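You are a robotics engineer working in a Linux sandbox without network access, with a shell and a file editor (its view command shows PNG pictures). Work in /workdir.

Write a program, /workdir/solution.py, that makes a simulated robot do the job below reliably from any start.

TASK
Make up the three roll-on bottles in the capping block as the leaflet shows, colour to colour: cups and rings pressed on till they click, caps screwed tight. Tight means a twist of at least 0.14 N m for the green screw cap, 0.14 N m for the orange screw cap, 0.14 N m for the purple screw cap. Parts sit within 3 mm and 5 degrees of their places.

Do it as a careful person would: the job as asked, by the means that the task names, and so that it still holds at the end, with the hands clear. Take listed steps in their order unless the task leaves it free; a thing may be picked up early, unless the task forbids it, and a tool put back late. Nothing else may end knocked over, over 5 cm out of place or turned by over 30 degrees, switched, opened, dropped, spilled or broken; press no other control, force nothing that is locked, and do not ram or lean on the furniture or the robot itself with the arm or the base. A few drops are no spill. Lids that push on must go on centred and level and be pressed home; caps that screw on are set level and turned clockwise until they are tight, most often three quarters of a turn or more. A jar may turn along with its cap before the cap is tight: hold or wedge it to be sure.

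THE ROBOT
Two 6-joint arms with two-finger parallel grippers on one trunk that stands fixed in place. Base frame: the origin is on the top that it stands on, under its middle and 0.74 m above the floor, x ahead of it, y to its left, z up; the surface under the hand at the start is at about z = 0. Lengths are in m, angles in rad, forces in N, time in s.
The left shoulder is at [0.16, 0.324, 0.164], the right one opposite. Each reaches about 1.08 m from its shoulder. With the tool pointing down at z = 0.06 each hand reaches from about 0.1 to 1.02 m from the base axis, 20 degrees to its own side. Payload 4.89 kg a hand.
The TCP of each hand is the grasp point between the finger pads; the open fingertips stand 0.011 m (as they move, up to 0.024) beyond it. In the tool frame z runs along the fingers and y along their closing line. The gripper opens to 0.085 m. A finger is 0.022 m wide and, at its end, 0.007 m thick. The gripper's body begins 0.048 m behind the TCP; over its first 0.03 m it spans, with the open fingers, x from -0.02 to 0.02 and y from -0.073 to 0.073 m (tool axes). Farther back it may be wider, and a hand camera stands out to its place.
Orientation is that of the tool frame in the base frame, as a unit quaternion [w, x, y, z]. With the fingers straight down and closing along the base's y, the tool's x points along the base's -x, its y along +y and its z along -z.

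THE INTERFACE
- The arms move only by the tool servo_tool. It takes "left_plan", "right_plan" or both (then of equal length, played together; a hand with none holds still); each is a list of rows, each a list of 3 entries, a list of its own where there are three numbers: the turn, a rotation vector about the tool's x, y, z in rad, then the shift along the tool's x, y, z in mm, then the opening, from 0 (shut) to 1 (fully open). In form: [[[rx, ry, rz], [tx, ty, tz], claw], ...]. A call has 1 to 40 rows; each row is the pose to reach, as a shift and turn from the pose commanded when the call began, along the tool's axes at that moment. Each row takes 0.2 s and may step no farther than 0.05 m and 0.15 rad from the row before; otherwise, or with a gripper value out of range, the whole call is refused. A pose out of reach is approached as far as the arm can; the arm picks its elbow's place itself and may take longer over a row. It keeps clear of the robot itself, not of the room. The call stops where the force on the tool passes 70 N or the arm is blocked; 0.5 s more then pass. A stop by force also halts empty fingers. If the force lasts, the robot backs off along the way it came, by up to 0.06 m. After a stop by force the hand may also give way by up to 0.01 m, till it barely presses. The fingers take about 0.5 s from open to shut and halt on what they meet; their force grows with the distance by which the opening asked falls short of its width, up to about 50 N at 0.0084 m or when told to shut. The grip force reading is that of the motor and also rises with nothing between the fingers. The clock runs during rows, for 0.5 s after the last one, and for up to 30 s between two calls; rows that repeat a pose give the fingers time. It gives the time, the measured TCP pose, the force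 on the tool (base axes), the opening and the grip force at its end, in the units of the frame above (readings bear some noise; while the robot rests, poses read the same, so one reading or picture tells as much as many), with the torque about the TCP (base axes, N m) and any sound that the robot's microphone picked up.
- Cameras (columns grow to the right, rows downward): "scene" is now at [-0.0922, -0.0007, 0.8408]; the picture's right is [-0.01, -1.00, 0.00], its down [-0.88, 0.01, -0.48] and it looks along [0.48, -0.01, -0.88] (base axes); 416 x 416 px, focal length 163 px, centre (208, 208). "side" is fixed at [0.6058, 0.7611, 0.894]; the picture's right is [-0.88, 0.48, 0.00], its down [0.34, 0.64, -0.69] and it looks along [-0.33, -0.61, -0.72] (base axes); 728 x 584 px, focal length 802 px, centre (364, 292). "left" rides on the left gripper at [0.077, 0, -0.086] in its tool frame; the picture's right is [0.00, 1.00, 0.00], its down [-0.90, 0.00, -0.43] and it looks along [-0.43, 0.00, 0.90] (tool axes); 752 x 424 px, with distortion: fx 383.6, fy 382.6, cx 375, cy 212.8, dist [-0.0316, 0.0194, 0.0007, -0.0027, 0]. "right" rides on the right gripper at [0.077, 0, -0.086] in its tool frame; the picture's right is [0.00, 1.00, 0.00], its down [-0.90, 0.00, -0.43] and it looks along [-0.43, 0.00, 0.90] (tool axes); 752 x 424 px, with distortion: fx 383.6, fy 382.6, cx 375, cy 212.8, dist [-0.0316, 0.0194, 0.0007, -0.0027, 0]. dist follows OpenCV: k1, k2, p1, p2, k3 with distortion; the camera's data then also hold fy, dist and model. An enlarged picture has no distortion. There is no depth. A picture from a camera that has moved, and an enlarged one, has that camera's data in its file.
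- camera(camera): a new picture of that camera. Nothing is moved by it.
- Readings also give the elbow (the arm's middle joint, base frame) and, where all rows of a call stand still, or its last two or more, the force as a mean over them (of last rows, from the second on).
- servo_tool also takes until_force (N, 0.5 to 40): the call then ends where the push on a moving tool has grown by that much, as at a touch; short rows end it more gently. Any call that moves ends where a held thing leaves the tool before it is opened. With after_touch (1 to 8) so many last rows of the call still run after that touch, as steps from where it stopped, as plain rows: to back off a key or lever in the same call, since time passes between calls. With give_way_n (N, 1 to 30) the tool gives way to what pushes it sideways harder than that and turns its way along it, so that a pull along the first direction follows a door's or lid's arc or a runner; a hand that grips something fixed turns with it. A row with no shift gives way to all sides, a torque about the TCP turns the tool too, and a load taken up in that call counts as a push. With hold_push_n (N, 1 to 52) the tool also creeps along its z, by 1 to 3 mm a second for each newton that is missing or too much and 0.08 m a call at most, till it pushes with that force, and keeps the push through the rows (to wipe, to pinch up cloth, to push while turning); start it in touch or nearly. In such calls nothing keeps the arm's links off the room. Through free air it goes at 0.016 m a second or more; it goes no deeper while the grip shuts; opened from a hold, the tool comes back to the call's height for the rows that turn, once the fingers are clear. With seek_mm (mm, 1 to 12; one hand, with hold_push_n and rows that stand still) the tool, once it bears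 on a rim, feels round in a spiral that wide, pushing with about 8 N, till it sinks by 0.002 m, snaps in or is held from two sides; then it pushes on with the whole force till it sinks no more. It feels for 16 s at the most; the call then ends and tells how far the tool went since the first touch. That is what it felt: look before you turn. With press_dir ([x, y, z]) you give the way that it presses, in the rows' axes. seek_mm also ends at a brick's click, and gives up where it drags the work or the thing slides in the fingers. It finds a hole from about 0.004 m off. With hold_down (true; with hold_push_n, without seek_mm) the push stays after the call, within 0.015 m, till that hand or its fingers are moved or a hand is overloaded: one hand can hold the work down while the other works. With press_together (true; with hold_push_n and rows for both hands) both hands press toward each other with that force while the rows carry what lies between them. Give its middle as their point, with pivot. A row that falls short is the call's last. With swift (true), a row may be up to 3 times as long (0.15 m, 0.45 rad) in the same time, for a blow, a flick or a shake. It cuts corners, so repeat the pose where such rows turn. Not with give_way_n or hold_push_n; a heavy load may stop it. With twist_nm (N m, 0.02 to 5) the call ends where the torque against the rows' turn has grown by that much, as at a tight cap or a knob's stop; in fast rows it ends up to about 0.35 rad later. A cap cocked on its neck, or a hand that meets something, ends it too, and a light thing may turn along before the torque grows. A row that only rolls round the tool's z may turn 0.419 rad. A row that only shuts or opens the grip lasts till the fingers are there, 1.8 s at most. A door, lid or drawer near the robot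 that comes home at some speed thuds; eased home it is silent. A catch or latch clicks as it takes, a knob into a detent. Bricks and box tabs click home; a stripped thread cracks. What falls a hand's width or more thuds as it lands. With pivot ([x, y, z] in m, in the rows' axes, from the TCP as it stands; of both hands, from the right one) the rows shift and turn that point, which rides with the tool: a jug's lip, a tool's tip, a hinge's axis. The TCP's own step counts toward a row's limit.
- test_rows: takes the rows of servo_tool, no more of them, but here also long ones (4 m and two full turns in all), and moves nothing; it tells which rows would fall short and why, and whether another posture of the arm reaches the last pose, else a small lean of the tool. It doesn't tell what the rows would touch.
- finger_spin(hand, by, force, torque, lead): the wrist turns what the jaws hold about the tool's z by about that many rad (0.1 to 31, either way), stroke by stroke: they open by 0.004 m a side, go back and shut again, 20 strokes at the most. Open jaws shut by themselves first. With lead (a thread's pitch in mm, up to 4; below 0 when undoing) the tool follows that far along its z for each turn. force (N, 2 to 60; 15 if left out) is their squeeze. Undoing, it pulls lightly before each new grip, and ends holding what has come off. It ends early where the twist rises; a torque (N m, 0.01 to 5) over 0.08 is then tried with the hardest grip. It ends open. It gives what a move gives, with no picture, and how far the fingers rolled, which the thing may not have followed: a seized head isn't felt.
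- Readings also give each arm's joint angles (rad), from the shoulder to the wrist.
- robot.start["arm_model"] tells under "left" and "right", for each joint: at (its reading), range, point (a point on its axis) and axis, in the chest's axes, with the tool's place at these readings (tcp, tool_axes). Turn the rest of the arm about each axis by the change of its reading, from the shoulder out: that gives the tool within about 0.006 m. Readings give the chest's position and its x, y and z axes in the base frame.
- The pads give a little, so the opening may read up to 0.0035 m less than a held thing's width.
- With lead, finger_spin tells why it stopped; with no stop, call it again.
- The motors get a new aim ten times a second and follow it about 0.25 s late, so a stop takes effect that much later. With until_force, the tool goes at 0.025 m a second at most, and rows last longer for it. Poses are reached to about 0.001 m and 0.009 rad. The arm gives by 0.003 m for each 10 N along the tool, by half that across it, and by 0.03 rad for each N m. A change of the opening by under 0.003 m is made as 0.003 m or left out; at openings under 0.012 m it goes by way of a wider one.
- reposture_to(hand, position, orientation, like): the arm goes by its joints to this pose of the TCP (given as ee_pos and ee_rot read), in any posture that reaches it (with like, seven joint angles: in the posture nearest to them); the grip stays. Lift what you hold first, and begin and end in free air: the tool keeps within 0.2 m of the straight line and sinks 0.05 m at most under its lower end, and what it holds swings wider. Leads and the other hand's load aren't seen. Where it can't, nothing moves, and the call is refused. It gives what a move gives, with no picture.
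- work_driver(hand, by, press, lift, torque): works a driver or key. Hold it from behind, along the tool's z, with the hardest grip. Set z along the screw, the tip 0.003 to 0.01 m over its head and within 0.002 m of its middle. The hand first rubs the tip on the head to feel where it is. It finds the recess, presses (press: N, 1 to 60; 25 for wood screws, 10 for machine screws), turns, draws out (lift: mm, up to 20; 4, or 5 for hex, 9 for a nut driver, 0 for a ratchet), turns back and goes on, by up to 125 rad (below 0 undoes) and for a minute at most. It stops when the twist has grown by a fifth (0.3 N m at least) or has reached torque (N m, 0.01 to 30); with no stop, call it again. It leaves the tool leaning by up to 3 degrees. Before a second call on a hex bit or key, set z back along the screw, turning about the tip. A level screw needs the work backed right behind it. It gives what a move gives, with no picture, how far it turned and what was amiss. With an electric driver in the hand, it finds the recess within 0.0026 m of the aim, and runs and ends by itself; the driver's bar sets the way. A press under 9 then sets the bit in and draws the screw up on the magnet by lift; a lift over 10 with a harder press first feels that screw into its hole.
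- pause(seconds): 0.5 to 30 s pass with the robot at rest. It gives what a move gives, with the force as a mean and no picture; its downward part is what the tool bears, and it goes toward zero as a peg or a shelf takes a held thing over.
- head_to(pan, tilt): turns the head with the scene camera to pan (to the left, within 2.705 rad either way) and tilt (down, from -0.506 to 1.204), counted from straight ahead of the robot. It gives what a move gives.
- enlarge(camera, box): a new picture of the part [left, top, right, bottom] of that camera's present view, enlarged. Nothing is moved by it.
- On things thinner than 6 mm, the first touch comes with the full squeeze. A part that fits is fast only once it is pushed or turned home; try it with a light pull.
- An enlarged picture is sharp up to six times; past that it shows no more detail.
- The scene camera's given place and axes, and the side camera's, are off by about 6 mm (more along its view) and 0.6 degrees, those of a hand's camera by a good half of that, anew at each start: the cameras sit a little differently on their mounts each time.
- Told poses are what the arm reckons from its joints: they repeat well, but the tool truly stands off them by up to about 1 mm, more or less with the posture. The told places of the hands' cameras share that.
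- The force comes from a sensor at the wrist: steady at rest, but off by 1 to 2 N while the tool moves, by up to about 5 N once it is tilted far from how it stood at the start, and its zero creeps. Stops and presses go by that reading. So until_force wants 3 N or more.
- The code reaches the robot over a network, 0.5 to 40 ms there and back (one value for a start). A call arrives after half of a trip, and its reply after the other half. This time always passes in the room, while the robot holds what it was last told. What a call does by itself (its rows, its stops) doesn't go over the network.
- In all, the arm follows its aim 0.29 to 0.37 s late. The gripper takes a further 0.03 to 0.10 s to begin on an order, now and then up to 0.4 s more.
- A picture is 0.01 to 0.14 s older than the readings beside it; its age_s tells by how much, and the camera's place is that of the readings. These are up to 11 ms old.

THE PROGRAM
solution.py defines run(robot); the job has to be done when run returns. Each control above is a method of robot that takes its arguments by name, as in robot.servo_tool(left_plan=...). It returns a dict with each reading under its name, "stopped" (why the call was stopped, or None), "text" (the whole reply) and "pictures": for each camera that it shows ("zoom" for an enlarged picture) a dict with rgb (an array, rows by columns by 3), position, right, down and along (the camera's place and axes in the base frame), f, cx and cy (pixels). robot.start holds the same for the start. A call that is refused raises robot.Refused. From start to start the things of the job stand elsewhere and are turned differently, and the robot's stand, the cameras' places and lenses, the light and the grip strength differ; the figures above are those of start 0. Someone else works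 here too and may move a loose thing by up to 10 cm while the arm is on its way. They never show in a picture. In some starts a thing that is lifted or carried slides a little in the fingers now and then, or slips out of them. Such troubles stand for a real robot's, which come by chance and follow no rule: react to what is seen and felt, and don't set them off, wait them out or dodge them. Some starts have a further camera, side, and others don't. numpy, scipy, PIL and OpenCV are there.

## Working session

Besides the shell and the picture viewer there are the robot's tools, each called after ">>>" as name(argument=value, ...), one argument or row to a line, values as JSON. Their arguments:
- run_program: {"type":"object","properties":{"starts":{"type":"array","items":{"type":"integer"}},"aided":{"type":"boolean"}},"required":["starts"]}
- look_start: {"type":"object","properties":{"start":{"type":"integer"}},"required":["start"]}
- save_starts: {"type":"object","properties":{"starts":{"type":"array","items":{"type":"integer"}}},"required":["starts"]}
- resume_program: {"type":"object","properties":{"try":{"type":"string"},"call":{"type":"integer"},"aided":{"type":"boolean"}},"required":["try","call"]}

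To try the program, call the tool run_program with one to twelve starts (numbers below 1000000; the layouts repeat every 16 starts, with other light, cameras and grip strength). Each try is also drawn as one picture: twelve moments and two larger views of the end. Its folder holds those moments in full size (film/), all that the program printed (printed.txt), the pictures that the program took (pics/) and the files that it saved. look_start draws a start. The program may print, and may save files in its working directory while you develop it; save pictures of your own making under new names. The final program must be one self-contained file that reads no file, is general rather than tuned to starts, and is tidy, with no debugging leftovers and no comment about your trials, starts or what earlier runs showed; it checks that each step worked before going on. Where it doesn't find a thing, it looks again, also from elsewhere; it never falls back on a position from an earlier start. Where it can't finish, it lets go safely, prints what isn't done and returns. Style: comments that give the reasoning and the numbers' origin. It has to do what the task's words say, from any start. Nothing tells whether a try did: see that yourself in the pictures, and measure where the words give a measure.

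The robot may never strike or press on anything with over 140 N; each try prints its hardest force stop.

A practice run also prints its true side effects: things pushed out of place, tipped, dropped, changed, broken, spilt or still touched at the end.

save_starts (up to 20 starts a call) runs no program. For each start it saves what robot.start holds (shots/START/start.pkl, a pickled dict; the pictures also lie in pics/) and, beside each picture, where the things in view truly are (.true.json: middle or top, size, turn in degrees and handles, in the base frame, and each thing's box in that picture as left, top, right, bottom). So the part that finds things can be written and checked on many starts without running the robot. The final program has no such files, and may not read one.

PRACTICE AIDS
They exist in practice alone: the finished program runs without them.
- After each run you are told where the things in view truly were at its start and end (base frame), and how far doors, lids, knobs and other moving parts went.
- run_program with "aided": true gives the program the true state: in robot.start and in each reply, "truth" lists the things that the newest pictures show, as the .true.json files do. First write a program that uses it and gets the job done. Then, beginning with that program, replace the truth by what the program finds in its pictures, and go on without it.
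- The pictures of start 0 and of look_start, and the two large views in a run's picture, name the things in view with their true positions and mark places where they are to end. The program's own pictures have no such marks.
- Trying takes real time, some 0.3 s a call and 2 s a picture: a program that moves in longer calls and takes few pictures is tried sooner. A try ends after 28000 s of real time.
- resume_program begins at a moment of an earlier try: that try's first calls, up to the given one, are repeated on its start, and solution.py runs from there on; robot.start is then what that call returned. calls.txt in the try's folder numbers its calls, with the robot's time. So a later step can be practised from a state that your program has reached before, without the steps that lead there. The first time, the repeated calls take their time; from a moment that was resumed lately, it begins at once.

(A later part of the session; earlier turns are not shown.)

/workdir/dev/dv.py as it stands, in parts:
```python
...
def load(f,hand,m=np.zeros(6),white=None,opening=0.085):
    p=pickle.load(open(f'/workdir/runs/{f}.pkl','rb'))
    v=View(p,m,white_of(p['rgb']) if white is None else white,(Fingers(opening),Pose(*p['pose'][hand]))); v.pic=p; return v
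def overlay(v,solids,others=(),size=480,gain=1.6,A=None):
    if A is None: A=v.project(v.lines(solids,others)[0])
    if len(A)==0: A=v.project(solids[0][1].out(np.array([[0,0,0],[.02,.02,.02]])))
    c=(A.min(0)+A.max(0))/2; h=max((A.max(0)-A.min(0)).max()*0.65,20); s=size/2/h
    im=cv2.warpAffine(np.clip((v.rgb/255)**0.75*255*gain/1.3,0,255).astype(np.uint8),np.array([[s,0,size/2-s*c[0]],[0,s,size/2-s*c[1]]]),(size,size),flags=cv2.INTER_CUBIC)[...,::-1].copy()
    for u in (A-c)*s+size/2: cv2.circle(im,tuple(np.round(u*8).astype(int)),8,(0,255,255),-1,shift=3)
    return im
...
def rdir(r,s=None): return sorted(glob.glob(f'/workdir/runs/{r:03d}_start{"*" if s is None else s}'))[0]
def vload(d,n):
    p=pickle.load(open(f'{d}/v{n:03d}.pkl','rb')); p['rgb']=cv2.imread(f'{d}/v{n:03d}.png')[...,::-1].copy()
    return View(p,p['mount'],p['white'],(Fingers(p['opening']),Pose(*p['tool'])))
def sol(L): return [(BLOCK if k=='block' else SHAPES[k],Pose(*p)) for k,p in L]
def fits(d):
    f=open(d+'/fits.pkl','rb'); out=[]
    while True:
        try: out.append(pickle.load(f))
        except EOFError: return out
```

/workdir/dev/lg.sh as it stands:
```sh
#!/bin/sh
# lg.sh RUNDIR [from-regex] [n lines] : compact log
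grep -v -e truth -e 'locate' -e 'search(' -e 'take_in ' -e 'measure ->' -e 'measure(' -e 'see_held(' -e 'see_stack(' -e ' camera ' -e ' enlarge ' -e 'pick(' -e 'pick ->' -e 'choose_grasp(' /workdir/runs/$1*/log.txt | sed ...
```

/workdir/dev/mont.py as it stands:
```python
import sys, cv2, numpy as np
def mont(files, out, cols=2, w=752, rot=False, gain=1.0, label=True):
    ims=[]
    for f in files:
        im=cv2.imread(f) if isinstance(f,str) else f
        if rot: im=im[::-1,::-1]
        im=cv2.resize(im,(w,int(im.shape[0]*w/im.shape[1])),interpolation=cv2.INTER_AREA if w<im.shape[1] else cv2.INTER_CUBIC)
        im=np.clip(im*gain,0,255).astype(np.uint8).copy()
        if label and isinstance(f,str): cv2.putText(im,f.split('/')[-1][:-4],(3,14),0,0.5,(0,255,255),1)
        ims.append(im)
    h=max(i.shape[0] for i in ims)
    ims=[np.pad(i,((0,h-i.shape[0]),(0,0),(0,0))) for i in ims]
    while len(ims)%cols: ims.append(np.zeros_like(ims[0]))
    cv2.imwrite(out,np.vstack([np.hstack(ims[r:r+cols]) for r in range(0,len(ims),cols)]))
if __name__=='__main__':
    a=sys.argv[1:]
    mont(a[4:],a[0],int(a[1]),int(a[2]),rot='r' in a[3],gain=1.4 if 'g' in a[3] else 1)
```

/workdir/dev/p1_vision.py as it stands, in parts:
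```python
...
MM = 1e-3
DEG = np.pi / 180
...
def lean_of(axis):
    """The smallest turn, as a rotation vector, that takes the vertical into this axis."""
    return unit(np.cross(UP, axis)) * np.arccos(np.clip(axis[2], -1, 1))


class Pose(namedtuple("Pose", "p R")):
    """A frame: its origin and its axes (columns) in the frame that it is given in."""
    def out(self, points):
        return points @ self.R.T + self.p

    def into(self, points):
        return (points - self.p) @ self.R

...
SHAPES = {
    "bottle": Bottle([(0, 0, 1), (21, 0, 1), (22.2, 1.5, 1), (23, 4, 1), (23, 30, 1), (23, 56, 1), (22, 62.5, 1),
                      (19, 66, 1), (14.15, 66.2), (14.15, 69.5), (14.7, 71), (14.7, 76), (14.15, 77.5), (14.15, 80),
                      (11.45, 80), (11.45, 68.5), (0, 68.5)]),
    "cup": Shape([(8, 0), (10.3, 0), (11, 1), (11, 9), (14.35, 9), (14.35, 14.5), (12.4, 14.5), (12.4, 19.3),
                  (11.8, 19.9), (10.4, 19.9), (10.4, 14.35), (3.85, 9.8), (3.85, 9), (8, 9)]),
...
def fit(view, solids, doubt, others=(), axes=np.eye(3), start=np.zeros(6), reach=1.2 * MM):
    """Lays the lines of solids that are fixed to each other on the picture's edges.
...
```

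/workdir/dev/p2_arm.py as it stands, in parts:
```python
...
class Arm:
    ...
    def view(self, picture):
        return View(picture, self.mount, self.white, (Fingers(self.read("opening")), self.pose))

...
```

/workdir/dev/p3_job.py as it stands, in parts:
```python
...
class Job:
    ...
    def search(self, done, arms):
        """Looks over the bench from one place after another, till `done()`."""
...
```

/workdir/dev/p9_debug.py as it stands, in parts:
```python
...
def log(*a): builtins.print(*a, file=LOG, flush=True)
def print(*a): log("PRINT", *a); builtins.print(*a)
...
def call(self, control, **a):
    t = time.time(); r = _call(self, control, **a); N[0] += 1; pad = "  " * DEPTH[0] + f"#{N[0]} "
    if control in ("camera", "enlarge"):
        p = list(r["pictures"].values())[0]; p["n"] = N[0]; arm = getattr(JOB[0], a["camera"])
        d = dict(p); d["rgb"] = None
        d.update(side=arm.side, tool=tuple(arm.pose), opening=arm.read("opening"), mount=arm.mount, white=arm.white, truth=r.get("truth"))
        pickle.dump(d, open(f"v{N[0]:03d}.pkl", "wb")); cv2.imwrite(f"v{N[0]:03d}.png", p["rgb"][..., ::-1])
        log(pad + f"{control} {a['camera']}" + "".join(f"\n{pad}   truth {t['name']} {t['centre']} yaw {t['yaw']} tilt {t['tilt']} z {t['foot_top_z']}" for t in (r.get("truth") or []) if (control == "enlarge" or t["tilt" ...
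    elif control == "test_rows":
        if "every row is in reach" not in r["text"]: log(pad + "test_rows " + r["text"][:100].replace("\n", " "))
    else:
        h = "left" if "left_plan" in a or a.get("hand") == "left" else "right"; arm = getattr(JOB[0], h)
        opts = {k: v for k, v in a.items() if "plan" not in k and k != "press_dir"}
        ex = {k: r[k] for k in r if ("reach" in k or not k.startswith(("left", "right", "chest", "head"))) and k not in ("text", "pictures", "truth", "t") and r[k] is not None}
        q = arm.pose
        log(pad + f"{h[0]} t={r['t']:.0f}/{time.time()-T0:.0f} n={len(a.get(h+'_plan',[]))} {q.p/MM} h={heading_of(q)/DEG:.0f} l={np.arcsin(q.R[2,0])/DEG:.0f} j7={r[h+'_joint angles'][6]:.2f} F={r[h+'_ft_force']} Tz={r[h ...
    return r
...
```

View /workdir/view/a.png

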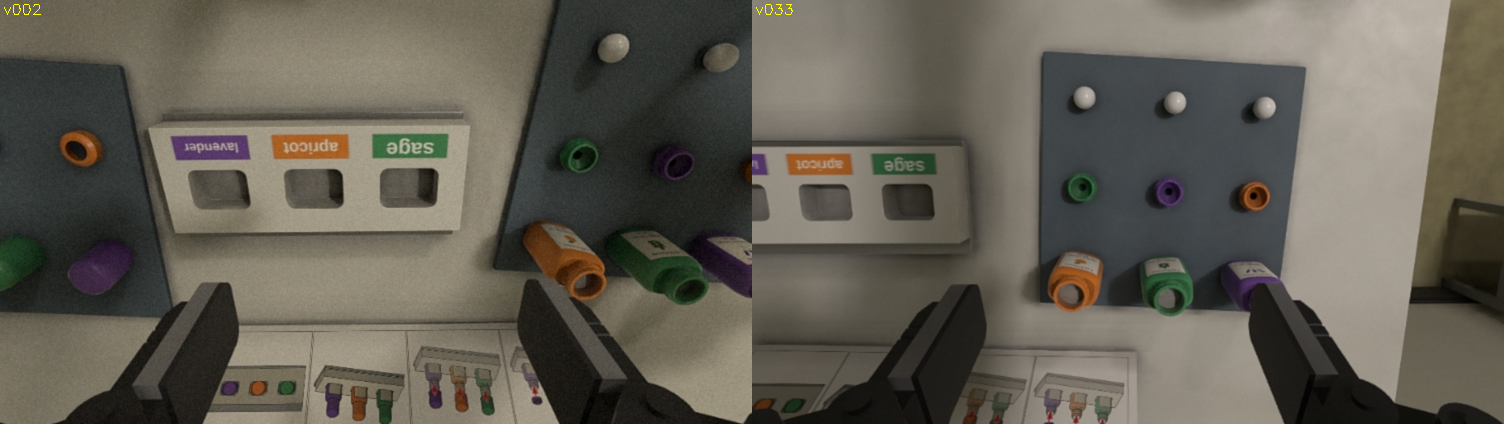

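```bash
cd /workdir && for r in 16 17 18; do python dev/summ.py $r; done | grep -E '^==|SLIP|PRINT|SEEK|H\.[0-9]+\[[^]]*(-?[2-9]\.|-?1\.[3-9])' | cut -c1-330
```

```text
== 016_start0
cap green  h60/15 m.80 m.82 H.79[-0.1,-0.,-0.1] S.67 uf5@126.5 S.65 tw tw tw tw tw | PRINT green cap: it doesn't come tight | PRINT Not done: it doesn't come tight | END 776.871809720993
== 016_start1
bottle ora h2/5 m.77 m.73 SLIP@96.7 | PRINT orange bottle: the left hand was stopped on its way | PRINT Not done: the left hand was stopped on its way | END 127.45362997055054
== 016_start2
ball green h-30/10 m.00 m.97 H.93[0.6,-0.4,-1.4] S.75 uf5@129.9 S.60
cap green  h45/15 m.71 m.63 H.77[0.4,-0.6,-1.] S.69 uf5@126.1 S.62 tw tw tw tw tw | PRINT green cap: it doesn't come tight | PRINT Not done: it doesn't come tight | END 811.2365145683289
== 016_start3
cup purple h-0/0 m.60 m.60 H.62[1.4,-0.2,0.1] S.72 uf5@116.3 S.42 uf25@129.6 snap S.56
cap green  h60/15 m.81 m.77 H.71[-0.1,0.4,-0.1] S.67 uf5@125.7 S.63 tw tw tw tw tw | PRINT green cap: it doesn't come tight | PRINT Not done: it doesn't come tight | END 776.5575728416443
== 017_start0
== 018_start1
cap orange h75/35 m.70 m.95 H.97[1.7,-0.4,0.1] S.81 uf5@147.5 SEEK@124.4 S.85 T.86 tw tw tw S.84 T.86 S.85 T.83
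== 018_start4
cap green  h60/20 m.81 m.74 H.67[-0.,-0.1,-1.3] S.75 uf5@126.4 S.78 T.85 tw tw tw S.76 T.80 S.77 T.87
== 018_start5
bottle pur h6/0 m.74 m.73 H.61[0.5,0.3,-1.6] S.00 S.72
bottle ora h-9/5 m.82 m.77 H.61[-0.1,0.4,-1.3] S.97 uf5@83.4 S.74
== 018_start6
 | PRINT Not done: the block isn't to be seen | END 25.673516988754272
== 018_start7
bottle pur h7/5 m.70 m.70 H.61[0.3,0.3,-1.3] S.00 uf5@83.6 S.67
bottle gre h8/0 m.69 m.64 SLIP@153.9 | PRINT green bottle: the left hand was stopped on its way
bottle gre h-9/0 | PRINT green bottle: it has been moved
bottle gre | PRINT green bottle: it isn't to be seen
bottle gre | PRINT green bottle: it isn't to be seen
bottle gre | PRINT green bottle: it isn't to be seen
ring orang h-0/0 m.94 m.77 H.91[0.5,-0.7,-0.4] S.72[-1.9,-0.7,0.] uf5@129. SEEK@123.5 S.70 T.86 uf36@134.6 snap
cap orange h90/30 m.91 m.75 H.94[0.,-1.4,0.1] S.86 uf5@125.3 S.87 T.91 tw tw tw S.85 T.84 S.84 T.86
== 018_start8
cup orange h-0/0 m.76 m.01 | PRINT orange cup: it isn't where it was
== 018_start9
bottle ora h3/5 m.81 m.73 H.51[0.4,-0.4,-1.4] S.96 uf5@83.8 S.72
bottle gre h23/0 m.67 m.57 H.50[3.5,-0.3,-0.3] S.93 uf5@104.2 SEEK@101.2 | PRINT green bottle: it doesn't go in
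bottle gre H.39[-2.1,-1.3,-0.1] S.90 uf5@102.6 SEEK@101.1 | PRINT green bottle: it doesn't go in
bottle gre H.45[-2.8,-0.6,0.2] S.89 uf5@101.2 SEEK@99.7 | PRINT green bottle: it doesn't go in
bottle gre H.40[-4.9,-1.,1.] S.87 uf5@99.7 SEEK@98.7 | PRINT green bottle: it doesn't go in
bottle gre H.40[-4.4,0.1,0.1] S.87 uf5@98.6 SEEK@97.3 | PRINT green bottle: it doesn't go in | PRINT Not done: still held | END 427.57755279541016
== 018_start10
== 018_start11
cap orange h90/35 m.81 m.88 H.96[1.3,-0.1,0.] S.74 uf5@126.1 S.84[-1.6,-0.7,-0.2] T.90 tw tw tw S.85 T.85 S.87 T.84
== 018_start12
bottle pur | PRINT purple bottle: it isn't to be seen
bottle pur | PRINT purple bottle: it isn't to be seen
bottle pur | PRINT purple bottle: it isn't to be seen
bottle pur | PRINT purple bottle: it isn't to be seen
bottle pur | PRINT purple bottle: it isn't to be seen
bottle gre h4/0 m.72 m.65 H.54[3.6,-0.5,-0.5] S.98 uf5@82.6 S.70
== 018_start13
== 018_start14
```

```bash
cd /workdir && W=230 sh dev/lg.sh 018_start7 'fit_part.bottle, green' 45; ls runs/018_start7 | head -20; tail -20 runs/018_start7/printed.txt
```

```text
fit_part(bottle, green)
choose_grasp -> R(h=8,lean=0) [0.4s]
#71 l t=138/198 n=15 [449.7 291.9 134.9] h=8 l=-0 F=[-0.3, -0.8, 0.4] Tz=0.02 op=61.1 g=0.0 
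find view73 ['bottle'] -> fit([449.1 291.5 8.3] h=9.1  agree=0.69) moved [-0.6 -0.3 1.7] [0.5s]
#74 l t=140/202 n=3 [449. 291.8 121.6] h=9 l=-0 F=[-0.4, -0.4, 0.5] Tz=0.03 op=61.1 g=0.1 
#75 l t=143/204 n=12 [449.4 291.9 75.8] h=9 l=-0 F=[-0.5, -0.3, 0.6] Tz=0.04 op=61.1 g=0.1 uf6 
find view76 ['bottle'] -> fit([449.4 291.6 8.1] h=9.2  agree=0.64) moved [ 0.2 0.1 -0.1] [0.3s]
#77 l t=145/207 n=3 [449.4 292. 76.2] h=9 l=-0 F=[-0.9, -0.5, 0.7] Tz=0.02 op=44.9 g=17.7 
#78 l t=146/209 n=5 [449.5 291.8 96.2] h=9 l=-0 F=[-0.2, 0.0, -1.4] Tz=0.02 op=44.9 g=18.1 
set_in(left, green)
#79 l t=148/211 n=14 [424.2 227.2 153.9] h=7 l=-0 F=[-0.2, -0.8, 0.5] Tz=0.01 op=41.9 g=0.1 {'stopped': 'stopped in row 5 (left hand): the held thing left the tool; the commanded pose is now the measured one', 'stopped in row 5 (l
PRINT green bottle: the left hand was stopped on its way
regroup()
#80 r t=150/213 n=0 [ 346.4 -329.4 289.2] h=0 l=15 F=[-0.3, -0.1, 0.4] Tz=0.01 op=85.1 g=0.1 {'seconds': 1.5} 
#82 l t=151/214 n=3 [424.3 227.3 153.8] h=7 l=0 F=[-0.3, -0.2, 0.3] Tz=0.01 op=52.1 g=0.0 
#83 l t=153/215 n=4 [424.3 227.2 204. ] h=7 l=0 F=[0.1, -0.2, 0.0] Tz=0.02 op=52.1 g=0.1 
fit_part(bottle, green)
#85 l t=156/219 n=9 [346.4 230.2 290.2] h=0 l=15 F=[0.8, -0.4, -1.4] Tz=0.02 op=52.1 g=0.0 
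#87 r t=159/222 n=5 [ 346.4 -329.3 289.2] h=0 l=15 F=[-0.2, -0.2, 0.7] Tz=0.0 op=85.1 g=0.0 
#89 l t=161/225 n=7 [426.6 229.9 289.5] h=0 l=15 F=[-0.5, -0.2, -0.7] Tz=0.03 op=52.1 g=0.1 
#91 r t=164/228 n=7 [ 426.7 -329.2 290. ] h=0 l=15 F=[-1.1, -0.8, 0.4] Tz=-0.02 op=85.1 g=0.2 
#93 l t=167/231 n=9 [276. 190.9 290.3] h=0 l=15 F=[-0.2, 0.5, -2.0] Tz=0.04 op=52.1 g=0.2 
#95 r t=170/234 n=9 [ 276.6 -289.7 289.9] h=0 l=15 F=[0.1, -0.8, 0.7] Tz=-0.04 op=85.1 g=0.0 
#97 r t=172/236 n=7 [ 346.4 -329.9 289.7] h=0 l=15 F=[-0.6, -0.2, 0.5] Tz=-0.02 op=85.1 g=0.0 
#98 l t=175/238 n=12 [406.3 -29.8 290.2] h=-0 l=15 F=[-0.4, -0.1, -2.1] Tz=0.02 op=52.1 g=0.0 
NEW <green bottle [439.1 322.4 11.4] h=-8.8 lean=[ 0. -0.] s=0.39>
choose_grasp -> R(h=-9,lean=0) [1.4s]
#101 l t=182/246 n=19 [439.5 321.8 139.6] h=-9 l=0 F=[-0.5, 0.0, 0.1] Tz=0.03 op=60.7 g=0.1 
GONE <green bottle [439.1 322.4 11.4] h=-8.8 lean=[ 0. -0.] s=0.39>
PRINT green bottle: it has been moved
regroup()
#103 l t=184/248 n=3 [439.5 321.8 139.6] h=-9 l=0 F=[-0.3, 0.0, 0.1] Tz=0.03 op=70.9 g=0.1 
#104 l t=185/249 n=4 [439.4 321.9 189.5] h=-9 l=0 F=[0.5, -0.7, 0.2] Tz=0.02 op=70.9 g=0.1 
fit_part(bottle, green)
#106 l t=188/253 n=10 [346.5 231.1 290.2] h=-0 l=15 F=[0.3, 0.1, -1.8] Tz=0.03 op=70.9 g=0.0 
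#108 r t=192/258 n=5 [ 346.4 -329.7 289.8] h=0 l=15 F=[-0.7, -0.5, 0.5] Tz=-0.03 op=85.1 g=0.2 
#110 l t=194/260 n=7 [426.3 230.6 290.1] h=-0 l=15 F=[-0.1, -0.2, -1.2] Tz=0.02 op=70.9 g=0.0 
#112 r t=198/265 n=7 [ 426.7 -329.7 290.6] h=-0 l=15 F=[-0.5, -0.4, 0.7] Tz=-0.02 op=85.1 g=0.0 
#114 l t=201/269 n=9 [276.7 191.5 290.5] h=-0 l=15 F=[-0.5, 0.0, -1.7] Tz=0.03 op=70.9 g=0.0 
#116 r t=204/273 n=9 [ 276.5 -289.5 289.9] h=0 l=15 F=[-0.1, -0.4, 0.6] Tz=-0.03 op=85.1 g=0.1 
#118 r t=206/275 n=7 [ 346.6 -329.1 289.9] h=0 l=15 F=[0.0, 0.2, 1.0] Tz=0.01 op=85.1 g=0.0 
#119 l t=209/277 n=12 [406.7 -29.6 290.6] h=-0 l=15 F=[-0.2, 0.0, -1.6] Tz=0.04 op=70.9 g=0.1 
#121 l t=215/284 n=14 [345.8 280.4 290.3] h=-0 l=15 F=[-0.4, -1.1, -1.6] Tz=-0.01 op=70.9 g=0.1 
#122 r t=218/286 n=12 [406.5 -69.8 289.6] h=-0 l=15 F=[-0.1, -0.5, 0.2] Tz=-0.02 op=85.1 g=0.1 
#124 r t=223/290 n=12 [ 346.6 -329.8 290. ] h=-0 l=15 F=[-0.5, -0.1, 0.8] Tz=0.02 op=85.1 g=0.1 
calls.txt
film
film.png
fits.pkl
log.txt
pics
printed.txt
solution.py
v002.pkl
v002.png
v004.pkl
v004.png
v006.pkl
v006.png
v008.pkl
v008.png
v010.pkl
v010.png
v012.pkl
v012.png
green bottle: the left hand was stopped on its way
green bottle: it has been moved
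green bottle: it isn't to be seen
green bottle: it isn't to be seen
green bottle: it isn't to be seen
```

```bash
cd /workdir && awk '/fit_part\(bottle, green/{f=1} f' runs/018_start9/log.txt | grep -E '^ *#|green.*bottle|find' | grep -v -E 'truth (purple|orange|green (screw|ring|cup))' | sed 's/^ *//' | cut -c1-200 | head -24; echo; awk '/fit_part\(bottle, green/{f=1} f' runs/018_start12/log.txt | grep -E '^ *#|green.*bottle|find' | grep -v -E 'truth (purple|orange|green (screw|ring|cup))' | sed 's/^ *//' | cut -c1-200 | head -30
```

```text
locate -> <green bottle [390.8 295.6   6.9] h=23.3 lean=[-0. -0.] s=0.41> [0.0s]
choose_grasp(left, <green bottle [390.8 295.6   6.9] h=23.3 lean=[-0. -0.] s=0.41>)
#69 l t=138/209 n=14 [390.3 295.4 135.3] h=23 l=-0 j7=0.38 F=[0.2, 0.5, -1.0] Tz=0.01 op=61.3 g=0.1  
#70 camera left
measure(left, <green bottle [390.8 295.6   6.9] h=23.3 lean=[-0. -0.] s=0.41>, 2.5)
#71 enlarge left
#71    truth green roll-on bottle [0.391, 0.295, 0.048] yaw -68.0 tilt 0 z [0.008, 0.088]
#71    truth roller ball [0.206, 0.336, 0.022] yaw -166.0 tilt 0 z [0.012, 0.032]
#71    truth roller ball [0.227, 0.253, 0.022] yaw -166.0 tilt 0 z [0.012, 0.032]
#71    truth roller ball [0.248, 0.171, 0.022] yaw -166.0 tilt 0 z [0.012, 0.032]
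#71    truth green ball cup [0.33, 0.192, 0.018] yaw -76.0 tilt 0 z [0.008, 0.028]
#71    truth green snap ring [0.302, -0.428, 0.014] yaw -94.0 tilt 0 z [0.008, 0.019]
#71    truth parts board [0.309, 0.274, 0.007] yaw -76.0 tilt 0 z [0.0, 0.014]
find view71 ['bottle'] -> fit([390.1 294.8   8. ] h=22.6 lean=[-0. -0.] agree=0.67) moved [-0.6 -0.7  1. ] [0.4s]
measure -> <green bottle [390.1 294.8   8. ] h=22.6 lean=[-0. -0.] s=0.41> [1.2s]
#72 l t=140/212 n=3 [389.4 294.6 121.3] h=22 l=-0 j7=0.37 F=[0.5, -0.2, 0.3] Tz=0.0 op=61.3 g=0.2  
#73 l t=143/214 n=12 [389.6 294.5  76.5] h=22 l=-0 j7=0.37 F=[-0.3, -0.2, 0.4] Tz=0.0 op=61.3 g=0.1 {'until_force': 6} 
measure(left, <green bottle [390.1 294.8   8. ] h=22.6 lean=[-0. -0.] s=0.41>, 1.2)
#74 enlarge left
#74    truth green roll-on bottle [0.391, 0.295, 0.048] yaw -68.0 tilt 0 z [0.008, 0.088]
#74    truth roller ball [0.206, 0.336, 0.022] yaw -166.0 tilt 0 z [0.012, 0.032]
#74    truth roller ball [0.227, 0.253, 0.022] yaw -166.0 tilt 0 z [0.012, 0.032]
#74    truth roller ball [0.248, 0.171, 0.022] yaw -166.0 tilt 0 z [0.012, 0.032]
#74    truth green ball cup [0.33, 0.192, 0.018] yaw -76.0 tilt 0 z [0.008, 0.028]

locate -> <green bottle [422.6 270.4   7.1] h=4.2 lean=[-0. -0.] s=0.41> [0.0s]
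choose_grasp(left, <green bottle [422.6 270.4   7.1] h=4.2 lean=[-0. -0.] s=0.41>)
#210 l t=401/472 n=14 [422.3 270.3 135. ] h=4 l=0 j7=0.12 F=[-0.3, 0.0, -0.4] Tz=0.02 op=61.2 g=0.1  
#211 camera left
measure(left, <green bottle [422.6 270.4   7.1] h=4.2 lean=[-0. -0.] s=0.41>, 2.5)
#212 enlarge left
#212    truth green roll-on bottle [0.422, 0.271, 0.048] yaw -85.0 tilt 0 z [0.008, 0.088]
#212    truth roller ball [0.257, 0.364, 0.022] yaw 177.0 tilt 0 z [0.012, 0.032]
#212    truth roller ball [0.253, 0.28, 0.022] yaw 177.0 tilt 0 z [0.012, 0.032]
#212    truth roller ball [0.248, 0.195, 0.022] yaw 177.0 tilt 0 z [0.012, 0.032]
#212    truth green ball cup [0.333, 0.19, 0.018] yaw -93.0 tilt 0 z [0.008, 0.028]
#212    truth green snap ring [0.36, -0.437, 0.014] yaw -86.0 tilt 0 z [0.008, 0.019]
#212    truth parts board [0.338, 0.275, 0.007] yaw -93.0 tilt 0 z [0.0, 0.014]
find view212 ['bottle'] -> fit([422.1 270.3   8.2] h=5.0 lean=[ 0. -0.] agree=0.72) moved [-0.5 -0.1  1.1] [0.8s]
measure -> <green bottle [422.2 270.3   8.2] h=5.0 lean=[ 0. -0.] s=0.41> [2.5s]
#213 l t=404/478 n=3 [421.8 270.2 120.9] h=5 l=0 j7=0.13 F=[-0.1, -0.1, -0.1] Tz=0.02 op=61.2 g=0.0  
#214 l t=407/480 n=11 [422.  270.2  76.3] h=5 l=0 j7=0.13 F=[0.4, -0.2, 0.2] Tz=0.01 op=61.2 g=0.0 {'until_force': 6} 
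measure(left, <green bottle [422.2 270.3   8.2] h=5.0 lean=[ 0. -0.] s=0.41>, 1.2)
#215 enlarge left
#215    truth green roll-on bottle [0.422, 0.271, 0.048] yaw -85.0 tilt 0 z [0.008, 0.088]
#215    truth roller ball [0.257, 0.364, 0.022] yaw 177.0 tilt 0 z [0.012, 0.032]
#215    truth roller ball [0.253, 0.28, 0.022] yaw 177.0 tilt 0 z [0.012, 0.032]
#215    truth roller ball [0.248, 0.195, 0.022] yaw 177.0 tilt 0 z [0.012, 0.032]
#215    truth green ball cup [0.333, 0.19, 0.018] yaw -93.0 tilt 0 z [0.008, 0.028]
#215    truth green snap ring [0.36, -0.437, 0.014] yaw -86.0 tilt 0 z [0.008, 0.019]
#215    truth parts board [0.338, 0.275, 0.007] yaw -93.0 tilt 0 z [0.0, 0.014]
find view215 ['bottle'] -> fit([422.2 270.4   8. ] h=4.9 lean=[ 0. -0.] agree=0.65) moved [ 0.1  0.  -0.1] [0.5s]
measure -> <green bottle [422.2 270.4   8. ] h=4.9 lean=[ 0. -0.] s=0.41> [1.5s]
#216 l t=409/485 n=3 [422.  270.2  76.6] h=5 l=0 j7=0.13 F=[0.0, 0.0, 0.1] Tz=0.01 op=44.9 g=13.5  
#217 l t=410/487 n=5 [421.8 270.2  96.1] h=5 l=0 j7=0.13 F=[0.0, 0.5, -0.6] Tz=0.01 op=44.9 g=14.0  
```

```bash
cd /workdir && python dev/mont.py view/a.png 3 500 - runs/018_start9/v078.png runs/018_start7/v081.png runs/018_start7/v084.png runs/018_start7/v086.png runs/018_start7/v102.png runs/018_start7/v105.png
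```

```text
(no output)
```

View /workdir/view/a.png

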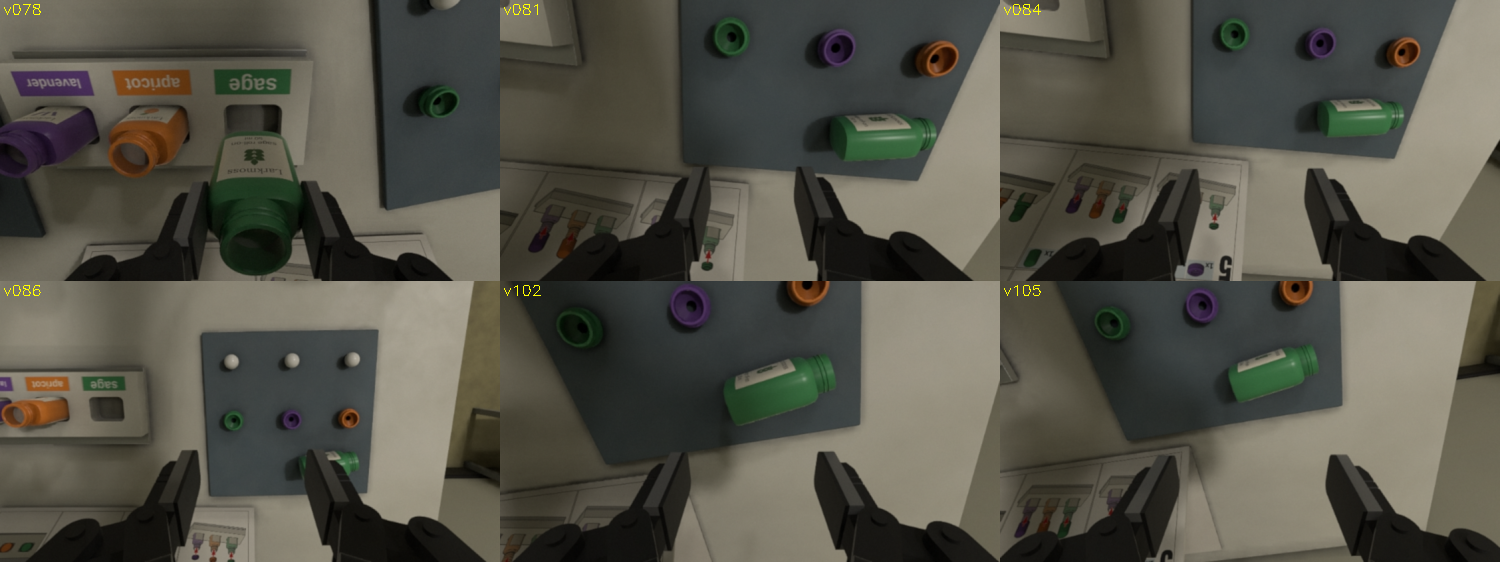

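```bash
cd /workdir/dev && cat > t21.py <<'E'
from dv import *
import re
# true in-hand pose of held things at see_held views
for r in (16,17,18):
  for d in sorted(glob.glob(f'/workdir/runs/{r:03d}_start*')):
    if not os.path.exists(d+'/fits.pkl'): continue
    ctx=None; out=[]
    for l in open(d+'/log.txt'):
        if m:=re.search(r'fit_part\((\w+), (\w+)',l): kind,col=m[1],m[2]
        if m:=re.search(r'see_held\(\w+, view(\d+)',l):
            p=pickle.load(open(f'{d}/v{int(m[1]):03d}.pkl','rb')); T=Pose(*p['tool'])
            ts=[t for t in (p['truth'] or []) if np.linalg.norm(np.array(t['centre'])-T.p)<0.06 and t['foot_top_z'][0]>0.05]
            for t in ts:
                q=T.into(np.array(t['centre']))/MM
                if kind=='bottle' or abs(q[0])>3 : out.append(f"{kind[:3]}{col[0]} {q.round(0)} t{t['tilt']} y{t['yaw']:.0f}".replace('.',''))
    print(d[-11:],' | '.join(re.sub(r'\s+',' ',o) for o in out)[:520])
E
python t21.py; python - <<'E'
import pickle
p=pickle.load(open('/workdir/runs/018_start9/v078.pkl','rb'))
print([t for t in p['truth'] if 'green roll' in t['name']],p['tool'])
E
W=200 sh lg.sh 018_start9 'set_in.left, green' 14
```

```text
/016_start0 botp [-3 -0 29] t0 y-90 | boto [-3 -0 29] t0 y-90 | botg [-1 -0 29] t0 y-90 | ring [-6 -1 22] t0 y-178 | rinp [-5 -0 22] t0 y-163 | capg [-4 -1 18] t0 y-148
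/016_start1 botp [ 1 -0 28] t0 y-90
/016_start2 botp [-3 0 29] t0 y-90 | boto [-3 -0 29] t0 y-90 | botg [-1 -0 28] t1 y-90 | balg [-4 -0 21] t1 y-152 | ring [-6 -0 23] t0 y-163 | rinp [-5 -0 20] t0 y-148 | capg [-4 -1 18] t0 y-133
/016_start3 botp [-0 0 29] t0 y-89 | boto [-2 0 30] t1 y-90 | botg [ 1 0 29] t0 y-90 | balo [-4 0 23] t0 y-180 | ring [-5 -0 23] t0 y-172 | rinp [-6 -0 21] t0 y-157 | capg [-4 0 17] t0 y-143
/018_start1 botp [ 0 0 28] t0 y-90 | boto [-3 0 28] t0 y-90 | botg [-0 0 28] t0 y-90 | balg [-4 -1 20] t4 y-137 | ring [-6 -0 22] t0 y-165 | rinp [-5 -0 20] t0 y-146 | capg [-4 0 17] t0 y-149 | capo [-4 -0 18] t0 y-167
018_start10 botp [-1 -0 29] t0 y-90 | boto [-2 -0 29] t0 y-90 | botg [ 2 -0 29] t0 y-90 | ring [-6 -0 22] t0 y-162 | rinp [-3 0 20] t0 y-132 | capg [-4 0 17] t0 y-147 | capo [-5 -1 18] t0 y-162
018_start11 botp [-0 -0 28] t0 y-90 | boto [-4 -0 30] t0 y-90 | botg [ 1 -1 29] t0 y-90 | balg [-4 0 20] t2 y-141 | ring [-5 1 23] t1 y-166 | rinp [-6 1 22] t0 y-150 | capg [-5 1 18] t0 y-166 | capo [-5 1 19] t0 y179
018_start12 boto [ 0 -0 29] t0 y-90 | botg [-0 -0 29] t0 y-90 | ring [-6 0 22] t0 y-160 | capo [-3 0 18] t0 y-176
018_start13 botp [-1 1 29] t0 y-90 | boto [ 1 -1 29] t0 y-90 | botg [ 1 -0 29] t0 y-90 | ring [-6 -1 22] t0 y-161 | rinp [-6 -0 22] t0 y-146 | capg [-3 -0 17] t0 y-161 | capo [-4 -0 18] t0 y-176
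018_start14 botp [-3 0 29] t0 y-90 | boto [-2 0 29] t0 y-90 | botg [-1 -0 28] t0 y-90 | balg [-3 -0 21] t3 y-175 | ring [-5 -0 21] t0 y-165 | rinp [-4 -0 21] t0 y-150 | capg [-5 -0 18] t0 y-150 | capo [-4 -1 17] t0 y-166
/018_start4 botp [-3 1 29] t0 y-90 | boto [ 1 0 28] t0 y-90 | botg [-1 0 29] t0 y-90 | ring [-5 0 23] t0 y-161 | rinp [-6 -0 23] t0 y-146 | capg [-5 -0 18] t0 y-145 | capo [-4 0 19] t0 y-161
/018_start5 botp [-0 -0 28] t0 y-90 | boto [-2 -0 29] t0 y-90 | botg [-1 -1 28] t0 y-90 | balg [-3 0 20] t4 y-178 | ring [-5 0 22] t0 y-167 | rinp [-6 -0 20] t0 y-151 | capg [-4 0 17] t0 y-167 | capo [-4 0 19] t0 y-166
/018_start7 botp [-1 -1 29] t0 y-90 | boto [ 2 -0 28] t0 y-90 | rinp [-5 1 21] t0 y-145 | capo [-4 0 17] t0 y-174
/018_start8 botp [-0 -0 29] t0 y-90 | boto [-3 -1 29] t0 y-90 | botg [-1 0 29] t0 y-90 | balg [-3 0 19] t5 y-141 | ring [-6 -0 22] t0 y-166 | rinp [-5 -1 21] t0 y-150 | capg [-5 -0 18] t1 y-150 | capo [-5 -0 19] t0 y-167
/018_start9 botp [-0 -1 29] t0 y-90 | boto [-4 -1 30] t1 y-90 | botg [-1 -0 29] t0 y-90 | botg [ 1 -1 28] t17 y-90 | botg [ 1 -1 26] t14 y-91 | botg [ 1 -1 25] t13 y-90 | botg [ 1 -0 24] t13 y-91
[{'name': 'green roll-on bottle', 'centre': [0.345, 0.028, 0.126], 'size': [0.046, 0.033, 0.08], 'yaw': -90.0, 'tilt': 0, 'foot_top_z': [0.086, 0.166]}] (array([0.3438, 0.0284, 0.1548]), array([[-9.99980e-01, -1.99998e-03, -5.99994e-03],
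       [-1.99998e-03,  9.99998e-01, -5.99994e-06],
       [ 5.99994e-03,  5.99994e-06, -9.99982e-01]]))
set_in(left, green)
#77 l t=150/225 n=13 [343.8 28.4 154.8] h=0 l=0 F=[0.6, -0.3, -0.8] Tz=-0.01 op=44.8 g=16.5 
find view78 ['bottle'] -> fit([347.6 28.1 85.4] h=0.1 lean=[ 0. -2.4] agree=0.50) moved [ 3.5 -0.3 -0.3] [0.6s]
find view78 ['block'] -> fit([344.3 -49.8 0.3] h=0.1  agree=0.93) moved [-0.1 -0.3 0.1] [0.3s]
#79 l t=153/230 n=5 [343.8 28.5 120.6] h=0 l=3 F=[-1.1, 0.5, -0.6] Tz=0.01 op=44.8 g=17.5 
#80 l t=156/233 n=23 [343.7 28.8 104.2] h=0 l=3 F=[0.0, -0.4, 0.1] Tz=0.02 op=44.8 g=17.4 uf5 {row 11 (left hand): touch
#81 l t=173/261 n=2 [344.4 30.6 101.2] h=1 l=3 F=[-0.3, -0.7, 6.9] Tz=0.02 op=44.8 g=17.3 {'hold_push_n': 8, 'seek_mm': 3} {'the left tool went since the first touch': [-0.0002, 0.0019, -0.0027]}
PRINT green bottle: it doesn't go in
regroup()
#82 l t=174/263 n=4 [343.3 31.8 147.7] h=0 l=3 F=[-0.2, -0.6, -0.9] Tz=-0.03 op=44.8 g=17.3 
fit_part(bottle, green)
set_in(left, green)
#83 l t=176/265 n=5 [345.8 27.9 155.5] h=0 l=3 F=[-0.2, 0.8, -0.9] Tz=-0.01 op=44.8 g=17.5 
find view84 ['bottle'] -> fit([344.6 26.2 86. ] h=1.1 lean=[-1.4 6.1] agree=0.39) moved [-2.1 -1.3 -0.1] [0.9s]
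```

```bash
cd /workdir/dev && cat > t22.py <<'E'
from dv import *
ims=[]
for s,n in ((9,78),(12,None)):
    d=rdir(18,s); F=fits(d)
    f=[x for x in F if x['solids'][0][0]=='bottle' and len(x['solids'])==1 and abs(x['solids'][0][1][0][0]-x['prior'][0][0])>0.003 and x['prior'][0][2]>0.07][0]
    v=vload(d,f['n']); O=sol(f['others'])
    ims.append(overlay(v,sol(f['solids']),O,size=700))
    p,a=fit(v,[(SHAPES['bottle'],Pose(*f['prior']))],f['doubt'],O,f['axes']); print(f['n'],f['agree'],a,(p.p-f['prior'][0])*1000,lean_of(p.R[:,2])/DEG)
    ims.append(overlay(v,[(SHAPES['bottle'],p)],O,size=700))
mont(ims,'/workdir/view/a.png',2,700)
E
python t22.py
```

```text
78 0.5034444332122803 0.4431072175502777 [ 0.28  0.32 -0.46] [ 0.4   0.43 -0.  ]
219 0.5388761758804321 0.5178934931755066 [ 0.51  0.13 -0.67] [ 0.5  -0.05  0.  ]
```

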